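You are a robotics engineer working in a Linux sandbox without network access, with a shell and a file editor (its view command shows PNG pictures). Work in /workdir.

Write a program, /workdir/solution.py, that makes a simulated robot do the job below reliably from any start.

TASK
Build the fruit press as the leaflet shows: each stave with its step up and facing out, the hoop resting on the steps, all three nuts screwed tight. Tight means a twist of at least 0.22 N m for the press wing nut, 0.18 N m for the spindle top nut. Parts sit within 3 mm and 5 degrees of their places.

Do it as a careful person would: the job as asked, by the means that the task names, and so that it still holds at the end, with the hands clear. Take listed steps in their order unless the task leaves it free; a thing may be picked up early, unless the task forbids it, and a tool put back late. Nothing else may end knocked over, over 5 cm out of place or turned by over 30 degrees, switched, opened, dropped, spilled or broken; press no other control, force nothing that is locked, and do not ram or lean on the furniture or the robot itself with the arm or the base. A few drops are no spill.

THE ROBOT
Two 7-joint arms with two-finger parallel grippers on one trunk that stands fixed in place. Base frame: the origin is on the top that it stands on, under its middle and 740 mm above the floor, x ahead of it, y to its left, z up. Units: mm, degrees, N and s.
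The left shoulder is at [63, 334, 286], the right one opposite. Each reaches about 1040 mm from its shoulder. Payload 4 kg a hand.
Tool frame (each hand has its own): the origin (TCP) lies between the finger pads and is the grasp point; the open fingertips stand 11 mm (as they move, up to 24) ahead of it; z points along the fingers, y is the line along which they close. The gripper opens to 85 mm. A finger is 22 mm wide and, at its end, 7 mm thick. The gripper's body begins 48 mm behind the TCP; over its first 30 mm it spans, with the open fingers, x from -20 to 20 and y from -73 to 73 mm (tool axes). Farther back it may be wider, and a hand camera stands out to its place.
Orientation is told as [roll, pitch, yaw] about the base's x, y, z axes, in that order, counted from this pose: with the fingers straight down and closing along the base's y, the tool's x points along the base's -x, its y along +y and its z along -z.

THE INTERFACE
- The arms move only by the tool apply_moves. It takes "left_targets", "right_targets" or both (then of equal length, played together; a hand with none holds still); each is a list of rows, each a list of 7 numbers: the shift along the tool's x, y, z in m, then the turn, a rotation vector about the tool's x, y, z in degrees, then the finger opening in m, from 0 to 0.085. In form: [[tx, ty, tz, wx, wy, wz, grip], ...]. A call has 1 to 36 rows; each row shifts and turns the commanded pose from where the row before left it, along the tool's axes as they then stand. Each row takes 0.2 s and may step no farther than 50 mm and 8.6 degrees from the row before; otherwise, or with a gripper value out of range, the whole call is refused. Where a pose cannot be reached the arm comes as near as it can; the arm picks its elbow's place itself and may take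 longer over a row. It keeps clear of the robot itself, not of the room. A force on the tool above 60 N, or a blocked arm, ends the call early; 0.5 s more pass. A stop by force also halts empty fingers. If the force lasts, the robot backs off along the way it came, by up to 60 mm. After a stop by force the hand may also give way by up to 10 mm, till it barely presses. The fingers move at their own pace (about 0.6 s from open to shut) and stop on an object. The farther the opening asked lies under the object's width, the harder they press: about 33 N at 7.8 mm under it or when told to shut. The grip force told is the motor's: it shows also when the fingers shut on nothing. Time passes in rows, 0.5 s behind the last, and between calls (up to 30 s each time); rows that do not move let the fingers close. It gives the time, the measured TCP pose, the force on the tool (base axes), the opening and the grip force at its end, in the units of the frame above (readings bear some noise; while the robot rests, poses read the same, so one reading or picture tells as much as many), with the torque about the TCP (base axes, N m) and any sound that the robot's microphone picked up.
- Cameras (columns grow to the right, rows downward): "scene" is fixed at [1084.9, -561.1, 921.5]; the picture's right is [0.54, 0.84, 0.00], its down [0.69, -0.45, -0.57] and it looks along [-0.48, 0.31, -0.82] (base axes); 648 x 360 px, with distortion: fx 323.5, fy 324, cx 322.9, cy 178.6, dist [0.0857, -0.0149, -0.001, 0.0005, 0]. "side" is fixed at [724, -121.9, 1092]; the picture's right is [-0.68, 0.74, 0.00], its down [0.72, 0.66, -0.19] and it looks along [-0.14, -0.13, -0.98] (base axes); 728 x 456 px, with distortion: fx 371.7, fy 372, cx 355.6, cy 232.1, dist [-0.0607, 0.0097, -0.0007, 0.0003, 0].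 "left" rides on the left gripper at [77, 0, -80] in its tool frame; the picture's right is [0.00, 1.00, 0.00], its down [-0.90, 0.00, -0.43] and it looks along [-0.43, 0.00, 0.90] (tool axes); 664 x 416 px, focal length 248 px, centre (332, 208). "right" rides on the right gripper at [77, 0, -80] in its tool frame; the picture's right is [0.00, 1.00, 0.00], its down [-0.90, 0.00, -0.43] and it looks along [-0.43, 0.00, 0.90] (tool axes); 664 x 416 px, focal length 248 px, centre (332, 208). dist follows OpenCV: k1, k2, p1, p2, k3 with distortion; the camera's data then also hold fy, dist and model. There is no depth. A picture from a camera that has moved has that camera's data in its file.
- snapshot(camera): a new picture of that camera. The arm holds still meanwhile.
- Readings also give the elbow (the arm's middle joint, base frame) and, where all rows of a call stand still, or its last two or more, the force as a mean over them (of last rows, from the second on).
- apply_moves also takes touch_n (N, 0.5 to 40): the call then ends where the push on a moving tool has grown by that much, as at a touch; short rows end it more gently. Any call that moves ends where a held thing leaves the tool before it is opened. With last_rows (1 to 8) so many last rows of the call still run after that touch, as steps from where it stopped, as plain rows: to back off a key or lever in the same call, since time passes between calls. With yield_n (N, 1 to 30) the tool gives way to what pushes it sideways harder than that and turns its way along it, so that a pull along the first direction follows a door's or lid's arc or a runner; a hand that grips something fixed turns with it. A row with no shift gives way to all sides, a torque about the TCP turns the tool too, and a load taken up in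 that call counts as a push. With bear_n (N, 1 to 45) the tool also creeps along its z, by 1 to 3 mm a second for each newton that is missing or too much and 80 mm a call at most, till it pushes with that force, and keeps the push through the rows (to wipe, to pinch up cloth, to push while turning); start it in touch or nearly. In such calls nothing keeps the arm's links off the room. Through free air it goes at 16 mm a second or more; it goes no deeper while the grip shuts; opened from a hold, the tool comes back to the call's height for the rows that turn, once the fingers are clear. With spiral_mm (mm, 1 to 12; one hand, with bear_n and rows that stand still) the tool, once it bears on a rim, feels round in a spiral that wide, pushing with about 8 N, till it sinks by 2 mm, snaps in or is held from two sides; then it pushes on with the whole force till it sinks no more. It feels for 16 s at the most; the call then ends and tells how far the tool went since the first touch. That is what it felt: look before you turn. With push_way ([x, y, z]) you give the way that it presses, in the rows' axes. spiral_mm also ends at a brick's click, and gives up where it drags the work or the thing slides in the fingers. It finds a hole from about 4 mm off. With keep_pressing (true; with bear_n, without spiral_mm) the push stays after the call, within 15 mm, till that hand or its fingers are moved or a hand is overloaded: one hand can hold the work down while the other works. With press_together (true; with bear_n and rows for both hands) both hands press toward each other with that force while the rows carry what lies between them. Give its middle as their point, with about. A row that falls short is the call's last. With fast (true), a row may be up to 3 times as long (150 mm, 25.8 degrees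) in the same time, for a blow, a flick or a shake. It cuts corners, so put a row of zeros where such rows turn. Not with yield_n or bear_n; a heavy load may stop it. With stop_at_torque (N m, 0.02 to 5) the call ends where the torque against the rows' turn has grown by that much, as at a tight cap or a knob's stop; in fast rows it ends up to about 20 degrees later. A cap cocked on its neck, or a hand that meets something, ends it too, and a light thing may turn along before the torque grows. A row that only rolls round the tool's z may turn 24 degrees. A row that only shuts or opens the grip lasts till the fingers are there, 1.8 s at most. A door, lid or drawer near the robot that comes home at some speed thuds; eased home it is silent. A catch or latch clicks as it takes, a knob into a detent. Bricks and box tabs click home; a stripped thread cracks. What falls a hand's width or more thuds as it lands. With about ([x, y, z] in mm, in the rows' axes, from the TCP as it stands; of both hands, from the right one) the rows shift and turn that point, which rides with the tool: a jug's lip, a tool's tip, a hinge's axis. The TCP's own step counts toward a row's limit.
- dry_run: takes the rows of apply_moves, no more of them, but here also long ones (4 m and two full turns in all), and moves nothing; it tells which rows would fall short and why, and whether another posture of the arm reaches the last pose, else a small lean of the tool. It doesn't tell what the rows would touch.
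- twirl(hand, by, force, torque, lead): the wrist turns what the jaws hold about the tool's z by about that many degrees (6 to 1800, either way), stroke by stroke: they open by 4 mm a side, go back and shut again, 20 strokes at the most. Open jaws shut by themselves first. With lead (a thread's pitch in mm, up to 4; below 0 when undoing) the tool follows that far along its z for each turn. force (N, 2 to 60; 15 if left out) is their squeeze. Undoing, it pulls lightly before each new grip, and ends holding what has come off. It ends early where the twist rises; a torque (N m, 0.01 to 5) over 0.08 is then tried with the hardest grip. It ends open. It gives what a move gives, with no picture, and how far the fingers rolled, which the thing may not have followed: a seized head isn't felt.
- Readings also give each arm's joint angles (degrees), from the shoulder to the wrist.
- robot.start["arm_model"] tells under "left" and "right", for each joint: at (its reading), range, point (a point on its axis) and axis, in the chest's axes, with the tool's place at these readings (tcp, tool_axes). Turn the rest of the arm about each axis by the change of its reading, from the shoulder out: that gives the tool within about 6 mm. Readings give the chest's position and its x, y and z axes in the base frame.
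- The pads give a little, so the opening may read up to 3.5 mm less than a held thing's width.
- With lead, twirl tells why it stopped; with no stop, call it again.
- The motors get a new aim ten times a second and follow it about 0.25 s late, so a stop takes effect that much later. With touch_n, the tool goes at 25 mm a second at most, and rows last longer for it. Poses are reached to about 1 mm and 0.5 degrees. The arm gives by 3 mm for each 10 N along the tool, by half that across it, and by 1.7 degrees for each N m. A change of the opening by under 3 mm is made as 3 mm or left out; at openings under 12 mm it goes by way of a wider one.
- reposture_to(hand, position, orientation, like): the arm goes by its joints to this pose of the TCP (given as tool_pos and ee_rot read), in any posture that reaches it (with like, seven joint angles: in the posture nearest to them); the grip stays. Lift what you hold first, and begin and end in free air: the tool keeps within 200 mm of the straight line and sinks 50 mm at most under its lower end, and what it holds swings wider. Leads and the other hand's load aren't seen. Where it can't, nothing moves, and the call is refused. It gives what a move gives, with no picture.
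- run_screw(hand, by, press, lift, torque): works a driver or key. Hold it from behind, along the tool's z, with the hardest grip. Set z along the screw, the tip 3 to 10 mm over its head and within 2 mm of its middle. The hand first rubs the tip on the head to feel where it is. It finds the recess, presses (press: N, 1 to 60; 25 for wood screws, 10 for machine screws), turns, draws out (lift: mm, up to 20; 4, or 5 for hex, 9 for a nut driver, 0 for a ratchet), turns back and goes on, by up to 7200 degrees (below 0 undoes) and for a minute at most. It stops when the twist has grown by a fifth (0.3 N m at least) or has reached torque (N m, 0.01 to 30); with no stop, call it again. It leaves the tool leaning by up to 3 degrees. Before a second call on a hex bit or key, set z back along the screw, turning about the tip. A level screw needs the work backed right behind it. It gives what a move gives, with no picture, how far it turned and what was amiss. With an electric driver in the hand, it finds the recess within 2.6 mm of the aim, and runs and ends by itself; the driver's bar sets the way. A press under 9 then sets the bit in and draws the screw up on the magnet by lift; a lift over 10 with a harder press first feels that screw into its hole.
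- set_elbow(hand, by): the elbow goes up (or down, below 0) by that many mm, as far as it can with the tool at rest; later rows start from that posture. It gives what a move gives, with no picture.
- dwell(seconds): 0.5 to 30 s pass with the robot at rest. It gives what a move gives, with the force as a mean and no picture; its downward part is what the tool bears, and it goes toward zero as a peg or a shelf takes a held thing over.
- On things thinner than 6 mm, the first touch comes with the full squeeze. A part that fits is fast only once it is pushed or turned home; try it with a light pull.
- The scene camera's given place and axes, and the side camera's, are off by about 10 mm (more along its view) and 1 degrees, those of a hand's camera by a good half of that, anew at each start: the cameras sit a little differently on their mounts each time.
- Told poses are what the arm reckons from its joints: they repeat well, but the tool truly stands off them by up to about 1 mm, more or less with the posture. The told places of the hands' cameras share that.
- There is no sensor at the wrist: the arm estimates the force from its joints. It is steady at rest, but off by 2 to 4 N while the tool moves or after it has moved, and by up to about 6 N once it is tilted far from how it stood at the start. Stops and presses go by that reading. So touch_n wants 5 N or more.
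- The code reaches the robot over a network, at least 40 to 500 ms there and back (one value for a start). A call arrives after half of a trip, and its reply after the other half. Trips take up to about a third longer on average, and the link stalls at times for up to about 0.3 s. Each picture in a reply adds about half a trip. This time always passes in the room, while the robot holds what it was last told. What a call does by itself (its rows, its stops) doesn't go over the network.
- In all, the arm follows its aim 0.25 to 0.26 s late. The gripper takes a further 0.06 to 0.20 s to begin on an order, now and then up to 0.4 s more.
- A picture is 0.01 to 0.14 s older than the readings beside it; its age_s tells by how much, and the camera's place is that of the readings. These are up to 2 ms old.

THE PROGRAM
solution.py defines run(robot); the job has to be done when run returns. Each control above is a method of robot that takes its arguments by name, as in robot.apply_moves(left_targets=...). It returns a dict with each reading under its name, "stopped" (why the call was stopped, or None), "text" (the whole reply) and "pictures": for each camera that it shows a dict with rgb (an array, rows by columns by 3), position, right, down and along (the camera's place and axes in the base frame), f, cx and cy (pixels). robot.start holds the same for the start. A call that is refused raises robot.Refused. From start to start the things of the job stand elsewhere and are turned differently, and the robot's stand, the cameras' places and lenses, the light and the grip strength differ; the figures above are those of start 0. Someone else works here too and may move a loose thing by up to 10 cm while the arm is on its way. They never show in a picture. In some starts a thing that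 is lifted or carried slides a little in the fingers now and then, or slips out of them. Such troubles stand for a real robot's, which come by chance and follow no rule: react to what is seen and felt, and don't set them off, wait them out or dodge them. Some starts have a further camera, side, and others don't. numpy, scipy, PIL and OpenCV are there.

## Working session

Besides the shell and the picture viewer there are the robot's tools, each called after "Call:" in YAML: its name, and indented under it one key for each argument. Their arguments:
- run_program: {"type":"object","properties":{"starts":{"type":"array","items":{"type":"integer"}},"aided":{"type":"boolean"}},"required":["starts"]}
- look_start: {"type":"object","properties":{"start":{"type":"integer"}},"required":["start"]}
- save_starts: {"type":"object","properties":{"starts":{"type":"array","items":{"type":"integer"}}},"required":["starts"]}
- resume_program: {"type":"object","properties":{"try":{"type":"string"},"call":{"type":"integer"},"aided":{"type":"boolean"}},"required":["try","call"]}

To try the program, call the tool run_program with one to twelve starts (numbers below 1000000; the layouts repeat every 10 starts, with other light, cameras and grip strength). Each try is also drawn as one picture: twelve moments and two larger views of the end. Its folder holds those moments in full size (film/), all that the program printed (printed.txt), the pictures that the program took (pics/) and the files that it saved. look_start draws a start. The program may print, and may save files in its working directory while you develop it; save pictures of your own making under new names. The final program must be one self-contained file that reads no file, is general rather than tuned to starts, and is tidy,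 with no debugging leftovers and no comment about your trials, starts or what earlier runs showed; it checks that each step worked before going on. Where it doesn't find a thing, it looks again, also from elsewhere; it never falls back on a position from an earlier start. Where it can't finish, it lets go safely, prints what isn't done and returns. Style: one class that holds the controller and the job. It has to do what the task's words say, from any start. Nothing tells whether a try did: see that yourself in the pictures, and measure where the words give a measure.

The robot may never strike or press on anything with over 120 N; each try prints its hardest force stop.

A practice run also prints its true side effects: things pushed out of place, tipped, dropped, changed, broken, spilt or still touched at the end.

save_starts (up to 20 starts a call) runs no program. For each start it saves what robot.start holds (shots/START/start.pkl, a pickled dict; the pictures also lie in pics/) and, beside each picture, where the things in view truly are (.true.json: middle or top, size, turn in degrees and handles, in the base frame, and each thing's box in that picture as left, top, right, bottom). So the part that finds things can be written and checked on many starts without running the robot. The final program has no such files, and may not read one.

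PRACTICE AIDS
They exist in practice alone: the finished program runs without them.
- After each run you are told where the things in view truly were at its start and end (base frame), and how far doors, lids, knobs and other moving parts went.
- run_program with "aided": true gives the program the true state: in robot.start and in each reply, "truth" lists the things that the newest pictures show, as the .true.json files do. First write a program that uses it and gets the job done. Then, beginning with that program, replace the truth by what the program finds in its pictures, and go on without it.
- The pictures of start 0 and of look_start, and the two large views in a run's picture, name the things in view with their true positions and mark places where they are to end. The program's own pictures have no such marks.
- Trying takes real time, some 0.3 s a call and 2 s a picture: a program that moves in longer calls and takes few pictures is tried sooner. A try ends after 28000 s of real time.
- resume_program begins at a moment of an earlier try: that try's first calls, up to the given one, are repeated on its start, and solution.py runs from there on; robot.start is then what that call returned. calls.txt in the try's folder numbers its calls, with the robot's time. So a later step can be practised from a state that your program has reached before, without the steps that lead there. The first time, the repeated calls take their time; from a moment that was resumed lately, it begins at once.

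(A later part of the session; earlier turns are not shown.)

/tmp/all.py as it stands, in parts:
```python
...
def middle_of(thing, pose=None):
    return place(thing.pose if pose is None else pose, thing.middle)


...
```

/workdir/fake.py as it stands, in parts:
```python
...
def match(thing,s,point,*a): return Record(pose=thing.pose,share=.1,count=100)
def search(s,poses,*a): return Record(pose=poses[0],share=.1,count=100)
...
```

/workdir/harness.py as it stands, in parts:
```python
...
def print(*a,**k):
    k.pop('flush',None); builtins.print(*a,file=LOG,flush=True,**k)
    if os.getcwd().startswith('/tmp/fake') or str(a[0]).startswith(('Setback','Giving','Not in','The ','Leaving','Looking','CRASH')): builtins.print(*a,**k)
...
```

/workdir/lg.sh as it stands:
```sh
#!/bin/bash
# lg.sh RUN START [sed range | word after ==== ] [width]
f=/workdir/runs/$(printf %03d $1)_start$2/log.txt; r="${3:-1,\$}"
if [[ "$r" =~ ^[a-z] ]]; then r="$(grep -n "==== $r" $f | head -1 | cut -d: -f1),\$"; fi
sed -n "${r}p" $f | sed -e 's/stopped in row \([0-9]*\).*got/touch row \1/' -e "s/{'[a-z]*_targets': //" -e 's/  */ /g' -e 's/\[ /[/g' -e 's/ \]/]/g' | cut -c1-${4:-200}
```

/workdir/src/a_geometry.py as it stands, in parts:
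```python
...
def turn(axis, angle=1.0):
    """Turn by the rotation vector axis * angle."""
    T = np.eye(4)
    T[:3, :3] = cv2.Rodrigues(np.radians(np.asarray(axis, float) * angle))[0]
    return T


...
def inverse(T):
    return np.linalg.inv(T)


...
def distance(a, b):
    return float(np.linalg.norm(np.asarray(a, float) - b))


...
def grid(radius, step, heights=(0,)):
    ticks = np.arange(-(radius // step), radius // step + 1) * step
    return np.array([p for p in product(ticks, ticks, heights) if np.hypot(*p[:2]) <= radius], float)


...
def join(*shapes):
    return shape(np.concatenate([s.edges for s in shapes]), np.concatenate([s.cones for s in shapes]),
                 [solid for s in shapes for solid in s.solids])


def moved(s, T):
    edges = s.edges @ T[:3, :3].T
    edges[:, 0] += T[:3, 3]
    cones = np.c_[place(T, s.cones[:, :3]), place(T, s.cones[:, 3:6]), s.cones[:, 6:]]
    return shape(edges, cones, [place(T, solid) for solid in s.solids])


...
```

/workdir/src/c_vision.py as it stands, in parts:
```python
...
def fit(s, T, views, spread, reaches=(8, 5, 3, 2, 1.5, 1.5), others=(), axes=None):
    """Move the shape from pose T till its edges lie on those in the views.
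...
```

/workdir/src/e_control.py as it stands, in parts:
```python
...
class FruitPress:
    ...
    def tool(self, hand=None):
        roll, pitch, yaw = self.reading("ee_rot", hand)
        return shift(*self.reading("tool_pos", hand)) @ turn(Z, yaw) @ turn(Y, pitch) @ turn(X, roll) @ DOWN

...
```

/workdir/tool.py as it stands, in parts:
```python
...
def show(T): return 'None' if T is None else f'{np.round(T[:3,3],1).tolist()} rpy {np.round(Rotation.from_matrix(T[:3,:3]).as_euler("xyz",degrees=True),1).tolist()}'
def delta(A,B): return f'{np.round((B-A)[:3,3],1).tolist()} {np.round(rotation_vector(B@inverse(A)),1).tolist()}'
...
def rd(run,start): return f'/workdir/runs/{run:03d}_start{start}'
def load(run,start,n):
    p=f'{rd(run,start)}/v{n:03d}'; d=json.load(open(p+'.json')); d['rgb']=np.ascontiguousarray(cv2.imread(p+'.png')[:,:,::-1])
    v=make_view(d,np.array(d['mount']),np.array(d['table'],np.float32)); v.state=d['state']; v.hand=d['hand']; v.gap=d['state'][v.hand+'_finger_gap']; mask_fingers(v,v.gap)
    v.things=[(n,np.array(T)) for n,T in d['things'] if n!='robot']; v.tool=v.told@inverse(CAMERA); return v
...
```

```bash
cd /workdir && grep -n "====\|PLAN\|Setback\|EXAMINED\|LOWERED" runs/026_start92/log.txt | sed -n '1,75p' | cut -c1-200; cat tool.py | head -60; cat t77.py
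```

```text
76:==== ring: call 29, t70.4, real 353 s, cpu 71 s, 225 MB
84:EXAMINED ring True [837.7, -150.8, 8.0] rpy [0.0, -0.0, -2.4]
85:PLAN ring right final True score -1.3 w24.5 grip [-17.5, 48.1, 30.1] rpy [0.0, -18.0, -153.0] tilt 18->18 to [564.4, -190.4, 30.0] rpy [0.0, 0.0, -5.1] 3.2s
118:LOWERED ring True calls 1 [0.1, 0.9, -0.3] [-0.1, -0.1, 0.0]
125:==== stave: call 52, t152.7, real 454 s, cpu 85 s, 225 MB
126:PLAN stave right final True score 0.3 w12 grip [5.6, 0.0, 88.9] rpy [0.0, -32.0, 180.0] tilt 32->32 to [613.3, -179.5, 30.0] rpy [0.0, 0.0, 102.7] 2.4s
154:LOWERED stave True calls 1 [0.5, -0.5, -0.4] [-0.1, -0.1, 0.1]
161:==== stave: call 69, t189.2, real 503 s, cpu 89 s, 225 MB
162:PLAN stave right final True score 1.6 w12 grip [0.7, 0.0, 82.4] rpy [0.0, -16.0, 180.0] tilt 16->16 to [568.6, -139.7, 30.0] rpy [0.0, 0.0, 174.7] 0.9s
188:LOWERED stave True calls 1 [0.9, -0.5, -0.3] [-0.4, -0.3, 0.1]
195:==== stave: call 85, t219.8, real 544 s, cpu 92 s, 225 MB
196:PLAN stave right final True score 0.5 w12 grip [-1.5, 0.0, 90.4] rpy [0.0, -8.0, 0.0] tilt 8->8 to [518.5, -170.0, 30.0] rpy [0.0, 0.0, -113.2] 0.9s
222:LOWERED stave True calls 1 [-0.4, -1.2, -0.9] [-0.2, 0.0, -0.2]
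229:==== stave: call 102, t251.7, real 583 s, cpu 96 s, 225 MB
230:PLAN stave right final True score 0.0 w12 grip [1.5, 0.0, 90.4] rpy [0.0, -8.0, 180.0] tilt 8->8 to [598.0, -151.9, 30.0] rpy [0.0, 0.0, 138.6] 0.5s
254:LOWERED stave True calls 1 [0.4, -0.3, 0.4] [-0.4, 0.1, 0.2]
261:==== stave: call 116, t277.2, real 616 s, cpu 98 s, 225 MB
262:PLAN stave right final True score 1.6 w12 grip [0.0, 0.0, 90.5] rpy [0.0, 0.0, 0.0] tilt 0->0 to [539.2, -146.6, 30.0] rpy [0.0, 0.0, -149.4] 0.5s
448:LOWERED stave False calls 56 [-1.6, -0.7, 22.0] [0.1, -0.1, -0.3]
689:LOWERED stave False calls 80 [-2.4, -3.5, 24.1] [-0.2, -0.2, 0.0]
824:LOWERED stave True calls 47 [-2.3, 1.5, -1.2] [0.2, 0.5, -0.4]
852:EXAMINED stave True [476.2, -159.1, 36.5] rpy [84.6, -3.9, 121.0]
853:EXAMINED stave True [476.2, -159.1, 36.5] rpy [84.6, -3.9, 121.0]
854:PLAN stave right final PUSH score -4.1 w0 grip [10.6, 28.3, -3.7] rpy [-110.0, 60.0, -67.1] tilt 48->48 to [513.0, -128.2, 36.5] rpy [84.6, -3.9, 121.0] 22.7s
873:EXAMINED stave True [508.9, -134.1, 38.1] rpy [82.2, -12.7, 116.0]
874:PLAN stave right final False score -0.7 w58.0R grip [4.6, 15.8, 75.9] rpy [-80.2, -38.8, -19.0] tilt 0->0 to [386.8, 21.6, 9.1] rpy [82.2, -12.7, 161.0] 9.3s
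891:Setback with the stave: the hand was stopped on its way (stopped in row 3 (right hand): the held thing left the tool; the commanded pose is now the measured one).
911:EXAMINED stave True [479.4, -73.8, 6.0] rpy [90.0, 0.0, 74.8]
912:EXAMINED stave True [479.4, -73.8, 6.0] rpy [90.0, 0.0, 74.8]
913:PLAN stave right final PUSH score -1.3 w0 grip [24.5, 22.0, 96.3] rpy [132.4, -6.9, 148.0] tilt 48->48 to [431.4, -73.8, 6.0] rpy [90.0, 0.0, 74.8] 29.2s
939:EXAMINED stave True [458.3, -75.9, 6.0] rpy [90.0, -0.0, 72.0]
940:EXAMINED stave True [458.3, -75.9, 6.0] rpy [90.0, -0.0, 72.0]
941:PLAN stave right final False score -1.3 w52.0R grip [-0.2, 20.8, 30.6] rpy [90.0, -48.0, 180.0] tilt 0->0 to [416.2, 64.7, 12.0] rpy [90.0, -0.0, 72.0] 7.0s
972:EXAMINED stave True [421.9, 94.7, 6.0] rpy [90.0, 0.0, 24.5]
973:PLAN stave right final False score -14.5 w24 grip [0.0, 22.7, 71.0] rpy [0.0, -60.0, -90.0] tilt 30->60 to [404.7, 68.9, 0.0] rpy [0.0, 0.0, 90.0] 1.0s
1001:EXAMINED stave True [405.6, 69.2, 0.0] rpy [-0.0, 0.0, 90.6]
1002:PLAN stave right final True score 2.9 w12 grip [0.0, 0.0, 82.5] rpy [0.0, 0.0, 0.0] tilt 0->0 to [539.2, -148.1, 30.0] rpy [0.0, 0.0, -149.2] 0.6s
1034:LOWERED stave False calls 5 [-0.0, -1.1, 23.8] [0.1, 0.3, -0.6]
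1055:LOWERED stave False calls 5 [-1.3, 1.1, 23.9] [0.2, 0.8, 0.2]
1075:LOWERED stave False calls 4 [-0.8, 0.1, 23.4] [-0.2, 0.1, -0.1]
1077:Setback with the stave: it does not go into its place.
1085:Setback with the stave: it has shifted in the fingers.
1090:Setback with the stave: it slipped out of the fingers.
1112:EXAMINED stave True [399.8, 71.9, 6.0] rpy [-90.0, -0.0, 86.9]
1113:EXAMINED stave True [399.8, 71.9, 6.0] rpy [-90.0, -0.0, 86.9]
1114:PLAN stave right final False score -17.3 w24 grip [0.0, -20.6, 76.7] rpy [0.0, 45.0, -90.0] tilt 45->45 to [402.8, 65.6, 0.0] rpy [0.0, 0.0, -120.0] 0.3s
1145:EXAMINED stave True [404.2, 64.5, 0.0] rpy [0.0, 0.0, -119.7]
1146:PLAN stave right final True score 0.4 w12 grip [0.0, 0.0, 82.5] rpy [0.0, 0.0, 0.0] tilt 0->0 to [536.8, -151.7, 30.0] rpy [0.0, 0.0, -148.6] 0.6s
1176:LOWERED stave False calls 4 [0.4, -0.4, 23.2] [-0.2, 0.0, -0.3]
1200:LOWERED stave True calls 5 [0.6, -0.2, -0.9] [-0.1, -0.2, 0.1]
1207:==== stave: call 511, t1009.2, real 2146 s, cpu 240 s, 238 MB
1208:PLAN stave right final True score 1.7 w12 grip [4.3, 0.0, 81.9] rpy [0.0, 8.0, 0.0] tilt 8->8 to [516.0, -216.7, 30.0] rpy [0.0, 0.0, -72.4] 0.6s
1233:LOWERED stave True calls 1 [-0.0, 0.2, -1.1] [0.2, 0.1, -0.1]
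1240:==== stave: call 527, t1041.4, real 2186 s, cpu 244 s, 238 MB
1241:PLAN stave right final True score 1.5 w12 grip [1.0, 0.0, 82.3] rpy [0.0, -24.0, 180.0] tilt 24->24 to [562.7, -251.6, 30.0] rpy [0.0, 0.0, -0.8] 0.6s
1268:LOWERED stave True calls 2 [0.1, 0.1, 2.4] [0.2, -0.0, -0.0]
1275:==== stave: call 542, t1069.4, real 2227 s, cpu 246 s, 238 MB
1276:PLAN stave right final True score 1.5 w12 grip [-4.3, 0.0, 81.9] rpy [0.0, -8.0, 0.0] tilt 8->8 to [611.3, -218.0, 30.0] rpy [0.0, 0.0, 70.8] 0.7s
1307:LOWERED stave True calls 1 [0.1, -0.2, -0.6] [0.0, -0.1, -0.2]
1314:==== stave: call 559, t1105.6, real 2284 s, cpu 249 s, 238 MB
1315:PLAN stave right final True score 1.7 w12 grip [0.0, 0.0, 90.5] rpy [0.0, 0.0, 180.0] tilt 0->0 to [533.8, -242.3, 30.0] rpy [0.0, 0.0, -36.4] 0.5s
1343:LOWERED stave True calls 1 [0.7, -0.3, -0.4] [-0.0, 0.0, 0.0]
1350:==== stave: call 573, t1130.0, real 2334 s, cpu 252 s, 238 MB
1351:PLAN stave right final True score 1.2 w12 grip [0.0, 0.0, 90.5] rpy [0.0, 0.0, 0.0] tilt 0->0 to [592.9, -242.7, 30.0] rpy [0.0, 0.0, 35.5] 0.6s
1379:LOWERED stave True calls 3 [0.3, 0.5, -0.6] [0.2, -0.1, 0.2]
1386:==== hoop: call 590, t1167.7, real 2406 s, cpu 254 s, 238 MB
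1395:EXAMINED hoop True [771.1, -298.1, 8.0] rpy [-0.0, 0.0, 0.1]
1396:PLAN hoop right final True score 3.4 w4 grip [53.5, 0.0, 33.9] rpy [0.0, 0.0, -90.0] tilt 0->0 to [563.4, -202.3, 125.0] rpy [0.0, 0.0, 159.7] 1.6s
1424:LOWERED hoop True calls 1 [-0.5, -0.3, -2.4] [-0.0, -0.1, 0.3]
1431:==== plunger: call 611, t1207.3, real 2462 s, cpu 259 s, 238 MB
1440:EXAMINED plunger True [972.3, -346.9, 8.0] rpy [0.0, -0.0, 45.0]
1441:PLAN plunger right final False score -6.3 w26 grip [6.5, 0.0, 89.7] rpy [0.0, 40.0, 0.0] tilt 40->40 to [403.1, 77.6, 0.0] rpy [0.0, 0.0, -60.0] 2.7s
1468:EXAMINED plunger True [402.1, 77.1, 0.0] rpy [-0.0, -0.0, 45.0]
1469:PLAN plunger right final True score 1.9 w26 grip [0.0, 0.0, 97.0] rpy [0.0, 0.0, 0.0] tilt 0->0 to [563.1, -202.4, 30.0] rpy [0.0, 0.0, 59.7] 4.7s
1499:LOWERED plunger True calls 2 [-0.5, -0.2, 2.4] [-0.1, 0.4, 0.0]
"""offline helpers for the logged pictures"""
import sys, json, os, types, numpy as np, cv2, glob
S=types.ModuleType('S'); exec(compile(''.join(open(f).read() for f in sorted(glob.glob('/workdir/src/[a-y]_*.py'))),'src','exec'),S.__dict__)
globals().update({k:v for k,v in vars(S).items() if not k.startswith('__')})
np.set_printoptions(precision=1,suppress=True,linewidth=200)
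def show(T): return 'None' if T is None else f'{np.round(T[:3,3],1).tolist()} rpy {np.round(Rotation.from_matrix(T[:3,:3]).as_euler("xyz",degrees=True),1).tolist()}'
def delta(A,B): return f'{np.round((B-A)[:3,3],1).tolist()} {np.round(rotation_vector(B@inverse(A)),1).tolist()}'
_f=make_fixtures(); TH={t.name:t for t in [*_f,make_ring(),make_stave(_f[1],RACK_SLOTS[0]),make_hoop(),make_plunger(),make_beam(_f[1]),make_wing_nut(82),make_bar(),make_top_nut()]}
def rd(run,start): return f'/workdir/runs/{run:03d}_start{start}'
def load(run,start,n):
    p=f'{rd(run,start)}/v{n:03d}'; d=json.load(open(p+'.json')); d['rgb']=np.ascontiguousarray(cv2.imread(p+'.png')[:,:,::-1])
    v=make_view(d,np.array(d['mount']),np.array(d['table'],np.float32)); v.state=d['state']; v.hand=d['hand']; v.gap=d['state'][v.hand+'_finger_gap']; mask_fingers(v,v.gap)
    v.things=[(n,np.array(T)) for n,T in d['things'] if n!='robot']; v.tool=v.told@inverse(CAMERA); return v
def draw(v,items=None,centre=None,half=None,zoom=3,gain=1.0):
    items=[(TH[n].shape,T) for n,T in v.things] if items is None else items
    H,W=v.rgb.shape[:2]; x0,y0,x1,y1=0,0,W,H
    if centre is not None:
        c=project(v,np.array(centre,float)) if len(centre)==3 else np.array(centre); hx,hy=(half,half) if np.isscalar(half) else half
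        x0,y0=int(np.clip(c[0]-hx,0,W-2*hx)),int(np.clip(c[1]-hy,0,H-2*hy)); x1,y1=x0+2*hx,y0+2*hy
    im=cv2.resize(np.clip(v.rgb[y0:y1,x0:x1,::-1]*gain,0,255).astype(np.uint8),None,fx=zoom,fy=zoom,interpolation=cv2.INTER_CUBIC)
    for i,(s,T) in enumerate(items):
        P,_=visible_edges(s,T,v.pose[:3,3],[o for j,o in enumerate(items) if j!=i] if len(items)>3 else ()); px=project(v,place(T,P))
        for p in px[in_sight(v,px)] if len(px) else (): cv2.circle(im,tuple(np.int32((p+.5-(x0,y0))*zoom)),1 if zoom>1.5 else 0,[(0,255,0),(255,0,255),(255,255,0)][i%3 if len(items)<4 else 0],-1)
    return im
def sheet(ims,cols,name='/tmp/o.png'):
    h,w=max(i.shape[0] for i in ims),max(i.shape[1] for i in ims); rows=-(-len(ims)//cols); o=np.zeros((rows*h,cols*w,3),np.uint8)
    for k,i in enumerate(ims): o[k//cols*h:k//cols*h+i.shape[0],k%cols*w:k%cols*w+i.shape[1]]=i
    cv2.imwrite(name,o)
def held(v,name): return min((T for n,T in v.things if n==name),key=lambda T:distance(middle_of(TH[name],T),v.tool[:3,3]))
import re
def episodes(run,start,name):
    """per hold: picture numbers of the check_holds, and the log lines"""
    out=[]; cur=None; last=None
    for l in open(rd(run,start)+'/log.txt'):
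        if l.startswith('PLAN'):
            cur=Record(name=' '.join(l.split()[1:3]).replace(' right','').replace(' left',''),plan=l,views=[],lines=[]); out.append(cur)
        m=re.search(r'snap v(\d+)',l)
        if m: last=int(m.group(1))
        if cur:
            cur.lines.append(l)
            if 'check_hold' in l and l.startswith('      '): cur.views.append(last)
    return [e for e in out if e.name==name and e.views]
def tool_of(line):
    a=[np.array(x.split(),float) for x in re.findall(r'\[([-\d. ]+)\]',line.split(' at ')[1])[:2]]
    return shift(*a[0])@turn(Z,a[1][2])@turn(Y,a[1][1])@turn(X,a[1][0])@DOWN
from t66 import *
import tool as TL, time
R,d,part=world(25,82,543,{}); print(part.name,show(part.pose))
# real vision on the logged pictures with the new shape
class P(TL.FruitPress):
    def __init__(s): pass
R2=Fake(2); p=TL.FruitPress(R2); p.surveyed=True
D=pickle.load(open('/workdir/runs/025_start82/at543.pkl','rb'))
for t,(v,c) in zip(p.things,D.pop('things')): vars(t).update(v); t.carrier=None if c is None else p.things[c]
nut=p.things[D['part']]; nut.pose=None
for ns in ((158,159),(158,186)):
    vs=[TL.load(25,82,n) for n in ns]; lead=shift(610,30,9.5)@turn(X,87)
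    b=p.recognise(nut,lead,vs); print(ns,round(b.share,2),show(b.pose))
vs=[TL.load(25,82,n) for n in (158,142,148,201)]
b=p.recognise(nut,lead,vs); print(round(b.share,2),show(b.pose))
vs=[TL.load(25,82,n) for n in range(139,158)]
p.find_parts(vs,nut); print([show(l) for l in nut.leads])
pose=p.settle(nut,b.pose); print(show(pose))
part.pose=pose; d.hand='right'
vs=d.two_views(part,middle_of(part),160); print([v.pose[:3,3] for v in vs])
for k in range(3):
    t=time.time()
    try: m=d.plan(part); print(time.time()-t); d.approach(part,m)
    except Exception as e: print('E',e)
    part.pose=pose
```

```bash
cd /workdir && ./lg.sh 26 92 262,300 190; echo ...; ./lg.sh 26 92 1002,1092 190
```

```text
PLAN stave right final True score 1.6 w12 grip [0.0, 0.0, 90.5] rpy [0.0, 0.0, 0.0] tilt 0->0 to [539.2, -146.6, 30.0] rpy [0.0, 0.0, -149.4] 0.5s
#117 t282.1 r approach.travel 15 at [259.4 -171.5 153.4] [0. 0.1 1.9] F [1.4 0.9 1.1] Tz 0.05 gap 24.0 0.0 J [33 7 -6 133 1 40 142]
#118 snap v039
 refit rack 0.47 n1090 by [-0.5, -0.1, 0.0] [0.0, 0.0, -0.0]
 refit stave 0.47 n165 by [0.7, 0.2, -0.0] [0.1, -0.3, 0.3]
 facing margin 0.11
#119 t285.5 r fetch.grasp 4 10 at [260. -171.2 97.6] [0. 0.1 2.3] F [1.4 1.2 0.2] Tz 0.05 gap 24.0 0.0 J [36 16 -3 138 2 26 142]
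#120 t286.8 r squeeze.set_fingers 1 at [259.9 -171. 97.8] [0.4 -0.2 2.3] F [0. 0. -0.4] Tz -0.05 gap 12.0 35.3 J [35 16 -3 138 1 26 143]
#121 t288.0 r advance.fetch 2 at [260.6 -170.2 128.8] [0.4 -0.3 2.3] F [0.1 0.5 0.4] Tz -0.05 gap 6.0 33.2 J [35 11 -4 135 1 34 143]
#122 snap v040
 check_hold stave 0.23 n90 by [-0.1, 1.0, 0.1] [0.7, 0.0, -0.1]
 slid? 0.28 in tool [1.1, -2.4, 9.1] [-0.5, -0.0, -0.1]
 slid? 0.35 in tool [4.5, -2.3, 6.1] [-0.6, 3.4, -0.1]
 slid? 0.45 in tool [1.2, -2.2, 4.4] [-1.0, -0.1, -0.4]
#123 t294.4 r fit_in.travel 24 at [540. -150. 233.7] [-0.8 0.4 -149.4] F [0.8 1.6 1.5] Tz 0.02 gap 6.0 33.5 J [34 32 24 79 -14 72 22]
#124 snap v041
 check_hold stave 0.39 n90 by [0.2, -0.2, -0.1] [-0.0, -0.0, -0.1]
 slid? 0.45 in tool [-0.7, -0.0, -2.5] [0.1, 0.0, 0.0]
 slid? 0.54 in tool [8.2, 1.3, -4.0] [-0.6, 5.6, 0.2]
 slid? 0.58 in tool [6.8, 0.7, 0.1] [-0.1, 5.2, 2.3]
 refit base 0.54 n1026 by [0.5, -0.0, 0.0] [0.0, 0.0, -0.2]
 align stave 0.66 n292 by [-0.2, 0.2, 0.0] [0.0, 0.0, 0.2]
#125 t297.1 r advance.fit_in 6 at [546.7 -148.4 164.] [-0.9 -4.4 -147.8] F [0.7 0.7 24.6] Tz 0.05 gap 6.0 32.6 J [34 40 24 79 -16 69 24]
#126 snap v042
 check_hold stave 0.17 n58 by [0.4, -0.7, -0.1] [-0.4, -0.2, -0.0]
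 slid? 0.30 in tool [4.5, -0.2, 1.3] [0.1, 3.2, -0.1]
 slid? 0.35 in tool [2.1, 2.0, -2.3] [-2.0, -0.1, -0.8]
 refit base 0.45 n872 by [0.0, -0.1, 0.0] [0.0, 0.0, 0.2]
 align stave 0.67 n235 by [0.1, 0.1, 0.0] [0.0, 0.0, 0.1]
#127 t299.3 r press.press 13 7 at [547.1 -148. 160.7] [-1.1 -3.8 -147.4] F [-1.1 1.1 2.9] Tz -0.04 gap 6.0 33.3 J [33 40 23 80 -16 68 24] 
 >> ["touch row 3"]
#128 t301.1 r press.press 10 11 at [547. -148.1 160.7] [-1.1 -3.8 -147.4] F [-0.8 0.9 2.5] Tz 0.07 gap 6.0 34.0 J [33 40 23 80 -16 68 24] 
 >> ["touch row 5"]
 PRESSED stave to 36.1 off aim [1.3 0.3 0.] grip [0.8, 3.5, -4.1] rpy [1.2, -5.0, -2.1]
#129 t302.0 r lower.lower 1 at [546.8 -148.1 167.5] [-1.1 -3.8 -147.4] F [0.6 2.1 1.2] Tz -0.16 gap 6.0 33.0 J [33 39 23 79 -15 69 24]
#130 snap v043
 check_hold stave 0.23 n71 by [0.1, -0.0, -0.1] [-0.1, -0.1, 0.0]
 slid? 0.30 in tool [-10.2, -1.1, 5.7] [0.4, -5.8, -0.2]
 slid? 0.29 in tool [-3.4, 1.7, -1.5] [-1.3, -4.1, 1.8]
...
PLAN stave right final True score 2.9 w12 grip [0.0, 0.0, 82.5] rpy [0.0, 0.0, 0.0] tilt 0->0 to [539.2, -148.1, 30.0] rpy [0.0, 0.0, -149.2] 0.6s
#413 t835.6 r travel.set_fingers 1 at [396.2 9.7 160.2] [-28.4 -2.9 170.3] F [0.5 0.4 0.6] Tz -0.01 gap 24.5 0.0 J [19 25 -16 115 -36 28 -12]
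#414 t838.6 r approach.travel 11 at [405.2 69.6 137.5] [-0.2 0. 90.7] F [-1. 0.3 0.8] Tz 0.0 gap 24.5 0.0 J [68 41 32 85 -23 61 -120]
#415 snap v121
 approach stave 0.54 n603 by [-0.2, 0.2, -0.8] [0.1, -0.1, -1.0]
 refit stave 0.55 n181 by [-0.1, -0.4, -0.0] [0.2, 0.0, 0.4]
 facing margin 0.20
#416 t842.8 r fetch.grasp 4 10 at [405.2 68.1 83.1] [-0.2 -0.1 90.2] F [-0.1 1.3 0.1] Tz 0.18 gap 24.5 0.1 J [66 45 30 88 -26 54 -118]
#417 t843.9 r squeeze.set_fingers 1 at [405.2 68.1 83.1] [-0.2 -0.1 90.2] F [0.1 1.3 0.2] Tz 0.18 gap 12.0 34.8 J [66 45 30 88 -26 54 -118]
#418 t845.2 r advance.fetch 2 at [405.2 68.2 113.5] [-0.2 -0.1 90.2] F [0.2 1.3 0.6] Tz -0.11 gap 12.0 35.1 J [67 42 31 87 -24 57 -120]
#419 snap v122
 check_hold stave 0.53 n113 by [-0.3, -0.2, -0.7] [-0.0, 0.3, -0.0]
#420 t850.5 r fit_in.travel 19 at [540.3 -148.2 222.8] [-0.5 0. -149.2] F [-0.5 -0.4 1.4] Tz -0.01 gap 12.0 34.8 J [20 32 0 79 0 69 11]
#421 snap v123
 check_hold stave 0.44 n114 by [-0.0, -0.2, 0.1] [-0.1, -0.1, 0.1]
 slid? 0.49 in tool [-0.6, 0.2, 1.0] [-0.2, 0.5, -0.4]
 refit base 0.26 n993 by [-1.4, -1.9, 0.0] [0.0, 0.0, -1.2]
 align stave 0.17 n322 by [-0.2, -0.5, 0.0] [0.0, 0.0, -0.0]
#422 t853.1 r advance.fit_in 6 at [539. -148.7 142.5] [-0.1 0.2 -150.2] F [-1.4 0.3 9.8] Tz 0.1 gap 12.0 35.0 J [20 36 0 87 0 56 9]
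#423 snap v124
 check_hold stave 0.45 n83 by [-0.1, 0.3, 0.1] [0.0, 0.0, 0.1]
 refit base 0.22 n827 by [-0.0, -0.8, 0.0] [0.0, 0.0, 0.7]
#424 t855.1 r press.press 11 7 at [539.7 -149.1 141.9] [-0.5 -0.1 -150.7] F [0.6 0.2 -0.2] Tz 0.0 gap 12.0 34.6 J [20 37 0 87 0 57 9] 
 >> ["touch row 3"]
#425 t857.0 r press.press 6 11 at [539.7 -150.3 130.9] [-0.5 -0.2 -151.2] F [-0.2 0.1 1.4] Tz 0.11 gap 12.0 34.3 J [20 38 0 87 0 56 9]
#426 t858.4 r press.press 1 11 at [539.9 -150.1 130.4] [-0.5 -0.2 -151.2] F [-0.3 0.4 2.7] Tz 0.09 gap 12.0 34.6 J [20 38 0 87 0 55 9] 
 >> ["touch row 1"]
 PRESSED stave to 16.9 off aim [0.3 0.9 -0.1] grip [0.5, 0.3, -1.0] rpy [0.3, 0.1, 0.2]
#427 t859.3 r lower.lower 1 at [539.4 -150.3 137.5] [-0.5 -0.2 -151.2] F [-0.5 0. 0.] Tz -0.2 gap 12.0 34.7 J [20 37 0 87 0 56 9]
#428 snap v125
 check_hold stave 0.45 n81 by [0.2, -0.3, -0.2] [0.0, 0.0, -0.0]
 refit base 0.21 n821 by [0.5, -0.2, 0.0] [0.0, 0.0, 0.2]
LOWERED stave False calls 5 [-0.0, -1.1, 23.8] [0.1, 0.3, -0.6]
#429 t862.6 r advance.fit_in 8 at [540.2 -150.6 223.8] [-0.8 -0.4 -151.2] F [-0.7 1.2 0.4] Tz -0.28 gap 12.0 34.8 J [20 32 0 79 -1 70 9]
#430 t863.9 r fit_in.travel 3 at [538.6 -149.2 223.8] [-0.2 0. -150.7] F [0.6 0.1 0.9] Tz 0.07 gap 12.0 34.6 J [20 31 0 80 0 69 9]
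#431 snap v126
 check_hold stave 0.47 n114 by [-0.1, -0.1, 0.3] [-0.1, -0.1, 0.1]
 refit base 0.29 n994 by [-0.1, -1.1, 0.0] [0.0, 0.0, 0.9]
 align stave 0.18 n326 by [0.4, 0.5, 0.0] [0.0, 0.0, -0.1]
#432 t866.6 r advance.fit_in 6 at [538.8 -149.5 155.6] [-0.1 0.6 -149.7] F [-10. -3.1 35.1] Tz -0.04 gap 12.0 34.4 J [20 35 -1 87 0 58 10]
#433 snap v127
 check_hold stave 0.45 n86 by [-0.0, -0.0, -0.2] [0.2, 0.1, -0.0]
 refit base 0.23 n865 by [0.2, -0.7, 0.0] [0.0, 0.0, 0.3]
#434 t868.5 r press.press 13 7 at [539.3 -149. 155.] [-0.4 0.5 -149.7] F [1.1 -0.1 1.2] Tz 0.02 gap 12.0 34.6 J [20 35 -1 86 0 58 10] 
 >> ["touch row 3"]
#435 t871.9 r press.press 13 11 at [538. -149.9 130.7] [-0.8 -0.5 -149.7] F [-0.4 0. 2.6] Tz 0.09 gap 12.0 34.6 J [19 38 -1 87 0 56 10]
#436 t873.3 r press.press 1 11 at [538.2 -149.8 130.7] [-0.8 -0.5 -149.7] F [-0.5 0.2 0.9] Tz 0.17 gap 12.0 34.7 J [19 38 -1 87 0 56 10] 
 >> ["touch row 1"]
 PRESSED stave to 17.1 off aim [0.3 -0.6 -0.3] grip [0.6, -0.2, -1.1] rpy [0.2, 0.1, 0.3]
#437 t874.2 r lower.lower 1 at [538.1 -149.9 137.9] [-0.8 -0.5 -149.7] F [0.4 -0.1 1.] Tz -0.18 gap 12.0 34.7 J [19 37 -1 87 0 57 10]
#438 snap v128
 check_hold stave 0.46 n83 by [-0.0, 0.3, -0.4] [0.0, 0.0, 0.1]
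 refit base 0.21 n816 by [-0.0, -0.5, 0.0] [0.0, 0.0, 0.2]
LOWERED stave False calls 5 [-1.3, 1.1, 23.9] [0.2, 0.8, 0.2]
#439 t877.2 r advance.fit_in 8 at [537.8 -149.6 223.8] [-0.8 -0.5 -149.7] F [-0.4 0.7 0.3] Tz 0.06 gap 12.0 34.2 J [19 32 -2 79 0 70 10]
#440 t878.6 r fit_in.travel 3 at [538.1 -150.6 223.9] [-0.2 0.2 -150.2] F [-0.7 0.8 1.3] Tz 0.06 gap 12.0 35.1 J [19 31 -1 80 1 69 9]
#441 snap v129
 check_hold stave 0.48 n114 by [0.2, -0.3, 0.1] [-0.1, -0.1, 0.0]
 refit base 0.30 n995 by [-0.3, -0.3, 0.0] [0.0, 0.0, 0.9]
 align stave 0.21 n311 by [-0.9, -0.3, 0.0] [0.0, 0.0, -0.1]
#442 t881.2 r advance.fit_in 6 at [537.2 -151.8 139.] [-0.2 -0.1 -148.7] F [0.1 2.4 2.6] Tz 0.17 gap 12.0 35.5 J [19 36 -2 88 1 56 10]
#443 snap v130
 check_hold stave 0.47 n82 by [0.0, 0.1, -0.3] [0.0, 0.0, 0.1]
 refit base 0.22 n819 by [0.2, -0.7, 0.0] [0.0, 0.0, -0.3]
#444 t884.5 r press.press 10 7 at [537.3 -150.8 130.3] [-0.2 -0.1 -149.2] F [1.4 1.9 2.2] Tz 0.08 gap 12.0 34.9 J [19 37 -2 88 1 55 10] 
 >> ["touch row 9"]
#445 t886.2 r press.press 4 11 at [537.3 -150.7 130.3] [-0.2 -0.1 -149.2] F [0.7 2. 1.3] Tz 0.1 gap 12.0 34.8 J [19 37 -2 88 1 55 10] 
 >> ["touch row 4"]
 PRESSED stave to 16.1 off aim [0.6 -0.5 -0.2] grip [0.4, -0.0, -1.7] rpy [0.4, 0.1, 0.5]
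#446 t887.1 r lower.lower 1 at [536.6 -151.2 137.3] [-0.2 -0.1 -149.2] F [-0.1 1.4 2.2] Tz -0.19 gap 12.0 35.3 J [19 36 -2 88 1 56 10]
#447 snap v131
 check_hold stave 0.48 n83 by [-0.2, 0.1, 0.3] [0.0, 0.0, 0.1]
 refit base 0.23 n814 by [0.4, -1.2, 0.0] [0.0, 0.0, 0.1]
LOWERED stave False calls 4 [-0.8, 0.1, 23.4] [-0.2, 0.1, -0.1]
#448 t890.2 r advance.fit_in 8 at [537. -151.7 223.3] [-0.2 -0.1 -149.2] F [1.4 0.4 1.5] Tz -0.14 gap 12.0 34.7 J [19 31 -2 80 1 69 10]
Setback with the stave: it does not go into its place.
#449 t891.4 r recover.rise 2 at [537.5 -151.7 253.2] [-0.2 -0.1 -149.2] F [0. 0.9 0.7] Tz -0.06 gap 12.0 34.7 J [19 30 -2 77 1 74 10]
#450 t896.2 r set_down.travel 19 at [404.7 69. 115.4] [-0.5 -0.3 89.8] F [0.5 1.3 2.] Tz -0.08 gap 6.0 33.2 J [66 42 28 87 -22 56 -122]
#451 snap v132
 check_hold stave 0.05 n89 by [-0.4, 0.0, 0.0] [0.0, 0.2, -0.0]
 slid? 0.15 in tool [1.2, -3.4, 25.5] [0.2, 0.0, 0.0]
 slid? 0.30 in tool [33.6, -3.4, -10.0] [0.2, 23.6, -0.1]
 slid? 0.23 in tool [11.5, -4.9, 3.8] [1.8, 4.1, 0.2]
Setback with the stave: it has shifted in the fingers.
#452 t898.1 r recover.rise 2 at [405. 68.9 145.7] [-0.5 -0.3 89.8] F [0.1 0.1 0.7] Tz -0.04 gap 0.0 24.7 J [66 39 29 85 -20 60 -123] 
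 >> ['stopped in row 2 (right hand): the held thing left the tool; the commanded pose is now the measured one']
#453 t899.9 r set_down.travel 5 at [401.9 69.5 111.] [0. -23.5 89.5] F [0.8 1.6 0.3] Tz 0.02 gap 0.0 25.0 J [45 34 8 106 -45 33 -92]
#454 snap v133
Setback with the stave: it slipped out of the fingers.
#455 t902.0 r let_go.set_fingers 1 at [401.8 69.6 110.8] [-0.1 -24. 89.6] F [0.2 1.6 0.6] Tz -0.14 gap 24.0 0.0 J [44 34 8 106 -46 33 -91]
#456 t903.2 r let_go.rise 2 at [402.4 69.3 140.6] [-0.2 -23.9 89.6] F [-0.5 0.7 1.4] Tz -0.16 gap 24.0 0.1 J [46 31 11 105 -42 37 -95]
```

```bash
cd /workdir && python - <<'E'
import re,glob,numpy as np
for d in sorted(glob.glob('runs/02[456]_start*')):
    try: L=open(d+'/log.txt').read().split('\n')
    except: continue
    b=[];n=[]
    for i,l in enumerate(L):
        m=re.match(r'\s+refit base ([\d.]+)',l)
        if m and i>70:
            b.append(float(m.group(1)))
        m=re.match(r'\s+align .*? ([\d.]+) n',l)
        if m: n.append(float(m.group(1)))
    if b: print(d,len(b),np.round(np.percentile(b,[0,5,50]),2),np.round(np.percentile(n,[0,5,50]),2))
E
grep -n "def grid\|def hand_balls\|def gaps_to\|def place_balls\|def both_ways" -A14 src/*.py | cut -d- -f3- | cut -c1-130
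```

```text
runs/024_start70 37 [0.4  0.45 0.56] [0.5  0.53 0.64]
runs/024_start71 36 [0.36 0.38 0.5 ] [0.43 0.48 0.64]
runs/024_start72 36 [0.36 0.4  0.51] [0.49 0.52 0.68]
runs/024_start73 36 [0.38 0.4  0.52] [0.43 0.45 0.64]
runs/024_start74 37 [0.39 0.41 0.54] [0.49 0.51 0.66]
runs/024_start75 36 [0.42 0.43 0.52] [0.49 0.51 0.66]
runs/024_start76 22 [0.35 0.38 0.54] [0.59 0.61 0.7 ]
runs/024_start77 37 [0.29 0.31 0.45] [0.38 0.42 0.59]
runs/024_start78 36 [0.41 0.42 0.55] [0.5  0.52 0.66]
runs/024_start79 7 [0.37 0.37 0.42] [0.4  0.4  0.43]
runs/025_start80 38 [0.42 0.44 0.54] [0.47 0.49 0.64]
runs/025_start81 37 [0.3  0.38 0.52] [0.43 0.46 0.63]
runs/025_start82 32 [0.31 0.35 0.48] [0.39 0.41 0.67]
runs/025_start83 37 [0.38 0.4  0.52] [0.49 0.51 0.66]
runs/025_start84 38 [0.35 0.39 0.46] [0.39 0.41 0.59]
runs/025_start85 37 [0.37 0.38 0.49] [0.38 0.43 0.67]
runs/025_start86 37 [0.34 0.39 0.5 ] [0.43 0.46 0.65]
runs/025_start87 37 [0.36 0.4  0.51] [0.39 0.47 0.63]
runs/025_start88 37 [0.35 0.41 0.5 ] [0.38 0.44 0.63]
runs/025_start89 37 [0.38 0.42 0.54] [0.45 0.49 0.65]
runs/026_start90 40 [0.26 0.27 0.38] [0.19 0.34 0.55]
runs/026_start91 37 [0.41 0.45 0.56] [0.52 0.54 0.69]
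runs/026_start92 101 [0.21 0.23 0.46] [0.17 0.23 0.56]
runs/026_start93 37 [0.41 0.48 0.58] [0.53 0.56 0.7 ]
runs/026_start94 37 [0.39 0.39 0.5 ] [0.41 0.44 0.63]
runs/026_start95 37 [0.36 0.42 0.52] [0.46 0.48 0.63]
runs/026_start96 38 [0.37 0.43 0.55] [0.44 0.46 0.68]
runs/026_start97 37 [0.38 0.43 0.53] [0.42 0.49 0.66]
runs/026_start98 37 [0.34 0.35 0.49] [0.41 0.44 0.63]
runs/026_start99 37 [0.35 0.38 0.53] [0.43 0.47 0.66]
src/a_geometry.py:59:def place_balls(poses, balls):
    """The balls (rows of centre and radius) as they lie at each of these poses."""
    centres = balls[:, :3] @ poses[:, :3, :3].transpose(0, 2, 1) + poses[:, None, :3, 3]
    return np.dstack([centres, np.broadcast_to(balls[:, 3], centres.shape[:2])])


def about(point, T):
    """The turn T, made about a point."""
    return shift(*point) @ T @ shift(*-np.asarray(point, float))


def rotation_vector(R):
    return Rotation.from_matrix(R[:3, :3]).as_rotvec(degrees=True)



src/a_geometry.py:131:def both_ways(*values):
    return sorted({*values, *(-v for v in values)})


def spun(step, end=360):
    return [turn(Z, a) for a in range(0, end, step)]


def attitudes(step, rolls):
    """Turns that point z every way, with each of these rolls about it."""
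    return [turn(Z, slew) @ turn(X, lean) @ roll for lean in range(0, 181, step) for roll in rolls
            for slew in np.linspace(0, 360, max(1, round(360 * np.sin(np.radians(lean)) / step)), endpoint=False)]


src/a_geometry.py:145:def grid(radius, step, heights=(0,)):
    ticks = np.arange(-(radius // step), radius // step + 1) * step
    return np.array([p for p in product(ticks, ticks, heights) if np.hypot(*p[:2]) <= radius], float)


def outside(outline, points):
    """How far the points lie outside the convex hull of the outline's points, seen from above."""
    sides = ConvexHull(outline[:, :2]).equations
    return (points[..., :2] @ sides[:, :2].T + sides[:, 2]).max(axis=-1)


# ---------------------------------------------------------------- shapes
#
# A shape holds what a camera can see of a thing and what a hand can bump into:
#   edges   rows of point, direction and the normals of the two faces that meet there

src/a_geometry.py:300:def gaps_to(s, T, balls, enough):
    """For each set of balls (rows of centre and radius), its distance to the shape at pose T."""
    h = hulls(s)
    result = np.full(len(balls), float(enough))
    centres = place(inverse(T), balls[..., :3])
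    outside = np.maximum(h.low - centres, centres - h.high).max(axis=-1)
    which, ball = np.nonzero(outside - balls[..., 3] < enough)
    centres, radii = centres[which, ball], balls[which, ball, 3]
    for planes, low, high in zip(h.planes, h.lows, h.highs):
        rough = np.linalg.norm(np.maximum(np.maximum(low - centres, centres - high), 0), axis=1)
        near = rough - radii < enough
        if near.any():
            depth = (centres[near] @ planes[:, :3].T + planes[:, 3]).max(axis=1)
            np.minimum.at(result, which[near], np.where(depth > 0, np.maximum(depth, rough[near]), depth) - radii[near])
    return result

src/d_arm.py:120:def hand_balls(gap):
    """Balls that fill the gripper, its camera and the wrist, in the tool's frame."""
    def fill(radius, xs, a, b, count):
        return [(x, y, z, radius) for x in xs for y, z in np.linspace(a, b, count)]

    y, tip = gap / 2, fingertip(gap)
    finger = np.array(
        fill(0.5, (-10.5, 0, 10.5), (y + 0.5, tip - 0.5), (y + 6, tip - 0.5), 2)
        + fill(3.25, (-7.75, 0, 7.75), (y + 3.25, tip - 3.25), (y + 3.25, tip - 35), 7)
        + fill(3.5, (-7.5, 0, 7.5), (y + 7, tip - 9), (y + 10, tip - 35), 5)
        + fill(7, (-7, 7), (y + 12, tip - 40), (y + 25, tip - 51), 3)
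        + fill(7, (-5, 5), (y + 25, tip - 51), (55 + gap / 12, -63 - gap / 3.5), 5)
        + fill(6.5, (-13, 0, 13), (y + 7.6, tip - 44.5), (13, -77), 6)
        + fill(10, (-10, 10), (8, -68), (45, -72), 4)
        + fill(22, (-9, 9), (0, -100), (20, -100), 2))
```

```bash
cd /workdir && export OMP_NUM_THREADS=1 && cat > t82.py <<'E'
from tool import *
import time,re
def lows(run,start,limit):
    out=[];last=None
    for i,l in enumerate(open(rd(run,start)+'/log.txt')):
        m=re.search(r'snap v(\d+)',l)
        if m: last=int(m.group(1))
        m=re.match(r'\s+refit base ([\d.]+)',l)
        if m and i>70 and float(m.group(1))<limit: out.append(last)
    return out
for run,start in ((26,92),(26,90),(24,77),(25,81),(25,82)):
    for n in lows(run,start,0.33)[:16]:
        v=load(run,start,n); B=dict(v.things)['base']
        on=[(nm,T) for nm,T in v.things if nm not in('base','rack','mat','leaflet') and distance(T[:2,3],B[:2,3])<90 and T[2,3]<250 and not (distance(middle_of(TH[nm],T),v.tool[:3,3])<75)]
        s=join(TH['base'].shape,*[moved(TH[nm].shape,inverse(B)@T) for nm,T in on])
        others=[(TH[nm].shape,T) for nm,T in v.things if nm!='base' and not any(T is U for _,U in on)]
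        a=fit(s,B,[v],(3,3,0,0,0,1),(8,5,3,2,1.5),others); t=time.time()
        b=search(s,[B@turn(Z,x) for x in range(-12,13,3)],grid(24,2),[v],2,(3,3,0,0,0,1),others,3)
        print(start,n,f'{a.share:.2f} {delta(B,a.pose)} | {b.share:.2f} {delta(B,b.pose)} {show(b.pose)} {time.time()-t:.1f}s')
E
python t82.py
```

```text
92 123 0.26 [-1.4, -2.1, 0.0] [0.0, 0.0, -1.1] | 0.58 [-1.7, -11.0, 0.0] [0.0, 0.0, 4.9] [563.1, -202.1, 0.0] rpy [0.0, 0.0, -0.4] 0.3s
92 124 0.24 [-0.1, -0.9, 0.0] [0.0, 0.0, 0.8] | 0.51 [-0.1, -8.8, 0.0] [0.0, 0.0, 6.0] [563.2, -201.8, 0.0] rpy [0.0, 0.0, -0.4] 0.3s
92 125 0.21 [0.4, -0.3, 0.0] [0.0, 0.0, 0.2] | 0.50 [0.1, -8.7, 0.0] [0.0, 0.0, 6.1] [563.4, -201.7, 0.0] rpy [0.0, 0.0, -0.3] 0.3s
92 126 0.29 [-0.1, -1.0, 0.0] [0.0, 0.0, 0.9] | 0.58 [-0.1, -9.0, 0.0] [0.0, 0.0, 6.0] [563.2, -202.0, 0.0] rpy [0.0, 0.0, -0.5] 0.3s
92 127 0.24 [0.2, -0.7, 0.0] [0.0, 0.0, 0.3] | 0.47 [0.1, -7.8, 0.0] [0.0, 0.0, 5.0] [563.3, -201.9, 0.0] rpy [0.0, 0.0, -0.5] 0.3s
92 128 0.23 [-0.1, -0.6, 0.0] [0.0, 0.0, 0.3] | 0.49 [-0.1, -7.6, 0.0] [0.0, 0.0, 5.0] [563.1, -201.6, 0.0] rpy [0.0, 0.0, -0.5] 0.3s
92 129 0.30 [-0.3, -0.3, 0.0] [0.0, 0.0, 0.9] | 0.57 [0.1, -7.7, 0.0] [0.0, 0.0, 5.2] [563.3, -201.7, 0.0] rpy [0.0, 0.0, -0.3] 0.3s
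92 130 0.25 [0.2, -1.6, 0.0] [0.0, 0.0, 0.3] | 0.49 [0.2, -7.3, 0.0] [0.0, 0.0, 4.1] [563.0, -201.6, 0.0] rpy [0.0, 0.0, -0.4] 0.3s
92 131 0.26 [0.4, -1.4, 0.0] [0.0, 0.0, 0.3] | 0.52 [0.4, -7.2, 0.0] [0.0, 0.0, 4.1] [563.2, -201.5, 0.0] rpy [0.0, 0.0, -0.5] 0.3s
92 145 0.28 [0.1, -1.3, 0.0] [0.0, 0.0, 0.2] | 0.58 [0.2, -7.7, 0.0] [0.0, 0.0, 4.3] [563.0, -202.1, 0.0] rpy [0.0, 0.0, -0.3] 0.3s
92 146 0.26 [0.1, -1.2, 0.0] [0.0, 0.0, 0.8] | 0.51 [0.2, -6.0, 0.0] [0.0, 0.0, 3.9] [563.1, -201.7, 0.0] rpy [0.0, 0.0, -0.5] 0.3s
92 147 0.25 [0.4, -1.2, 0.0] [0.0, 0.0, 0.6] | 0.49 [0.5, -6.3, 0.0] [0.0, 0.0, 4.0] [563.4, -202.0, 0.0] rpy [0.0, 0.0, -0.4] 0.3s
92 148 0.27 [-0.1, -1.3, 0.0] [0.0, 0.0, 1.1] | 0.57 [0.2, -6.3, 0.0] [0.0, 0.0, 4.0] [563.2, -202.0, 0.0] rpy [0.0, 0.0, -0.4] 0.3s
92 149 0.49 [0.1, -4.5, 0.0] [0.0, 0.0, 2.7] | 0.50 [0.0, -4.5, 0.0] [0.0, 0.0, 2.9] [562.8, -201.5, 0.0] rpy [0.0, 0.0, -0.5] 0.3s
92 155 0.30 [-0.4, -0.1, 0.0] [0.0, 0.0, -0.3] | 0.37 [-0.3, -0.4, 0.0] [0.0, 0.0, 0.5] [563.0, -202.0, 0.0] rpy [0.0, 0.0, -0.0] 0.3s
90 73 0.28 [-1.0, -0.6, 0.0] [0.0, 0.0, -0.6] | 0.32 [-1.1, -0.5, 0.0] [0.0, 0.0, -1.3] [558.1, -174.0, 0.0] rpy [0.0, 0.0, 3.5] 0.3s
90 88 0.26 [-0.6, -0.5, 0.0] [0.0, 0.0, 0.3] | 0.26 [-0.7, -0.5, 0.0] [0.0, 0.0, 0.3] [560.0, -175.5, 0.0] rpy [0.0, 0.0, 5.4] 0.3s
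90 98 0.30 [-0.9, -0.6, 0.0] [0.0, 0.0, 0.0] | 0.30 [-0.9, -0.7, 0.0] [0.0, 0.0, 0.2] [560.1, -176.4, 0.0] rpy [0.0, 0.0, 5.6] 0.3s
90 103 0.27 [0.5, 0.5, 0.0] [0.0, 0.0, 0.5] | 0.28 [0.2, -0.1, 0.0] [0.0, 0.0, -0.4] [558.3, -176.8, 0.0] rpy [0.0, 0.0, 4.9] 0.3s
90 183 0.31 [-0.4, 0.0, 0.0] [0.0, 0.0, -0.3] | 0.31 [-0.4, -0.0, 0.0] [0.0, 0.0, -0.3] [557.8, -174.2, 0.0] rpy [0.0, 0.0, 4.8] 0.4s
77 47 0.28 [-0.0, 0.5, 0.0] [0.0, 0.0, 0.2] | 0.29 [0.0, 0.5, 0.0] [0.0, 0.0, 0.3] [551.4, -181.7, 0.0] rpy [0.0, 0.0, -9.7] 0.3s
77 133 0.32 [-0.8, -1.2, 0.0] [0.0, 0.0, -0.1] | 0.32 [-0.9, -1.2, 0.0] [0.0, 0.0, -0.1] [551.5, -183.2, 0.0] rpy [0.0, 0.0, -9.3] 0.3s
77 134 0.29 [-0.0, -0.3, 0.0] [0.0, 0.0, 0.2] | 0.31 [-0.1, -0.3, 0.0] [0.0, 0.0, 0.4] [551.4, -182.8, 0.0] rpy [0.0, 0.0, -9.0] 0.3s
81 68 0.30 [0.1, 0.3, 0.0] [0.0, 0.0, -0.1] | 0.32 [0.0, 0.4, 0.0] [0.0, 0.0, 0.2] [559.9, -164.9, 0.0] rpy [0.0, 0.0, 3.3] 0.3s
82 58 0.34 [-0.6, -0.0, 0.0] [0.0, 0.0, -0.3] | 0.34 [-0.6, -0.0, 0.0] [0.0, 0.0, -0.3] [564.3, -189.0, 0.0] rpy [0.0, 0.0, -5.3] 0.2s
```

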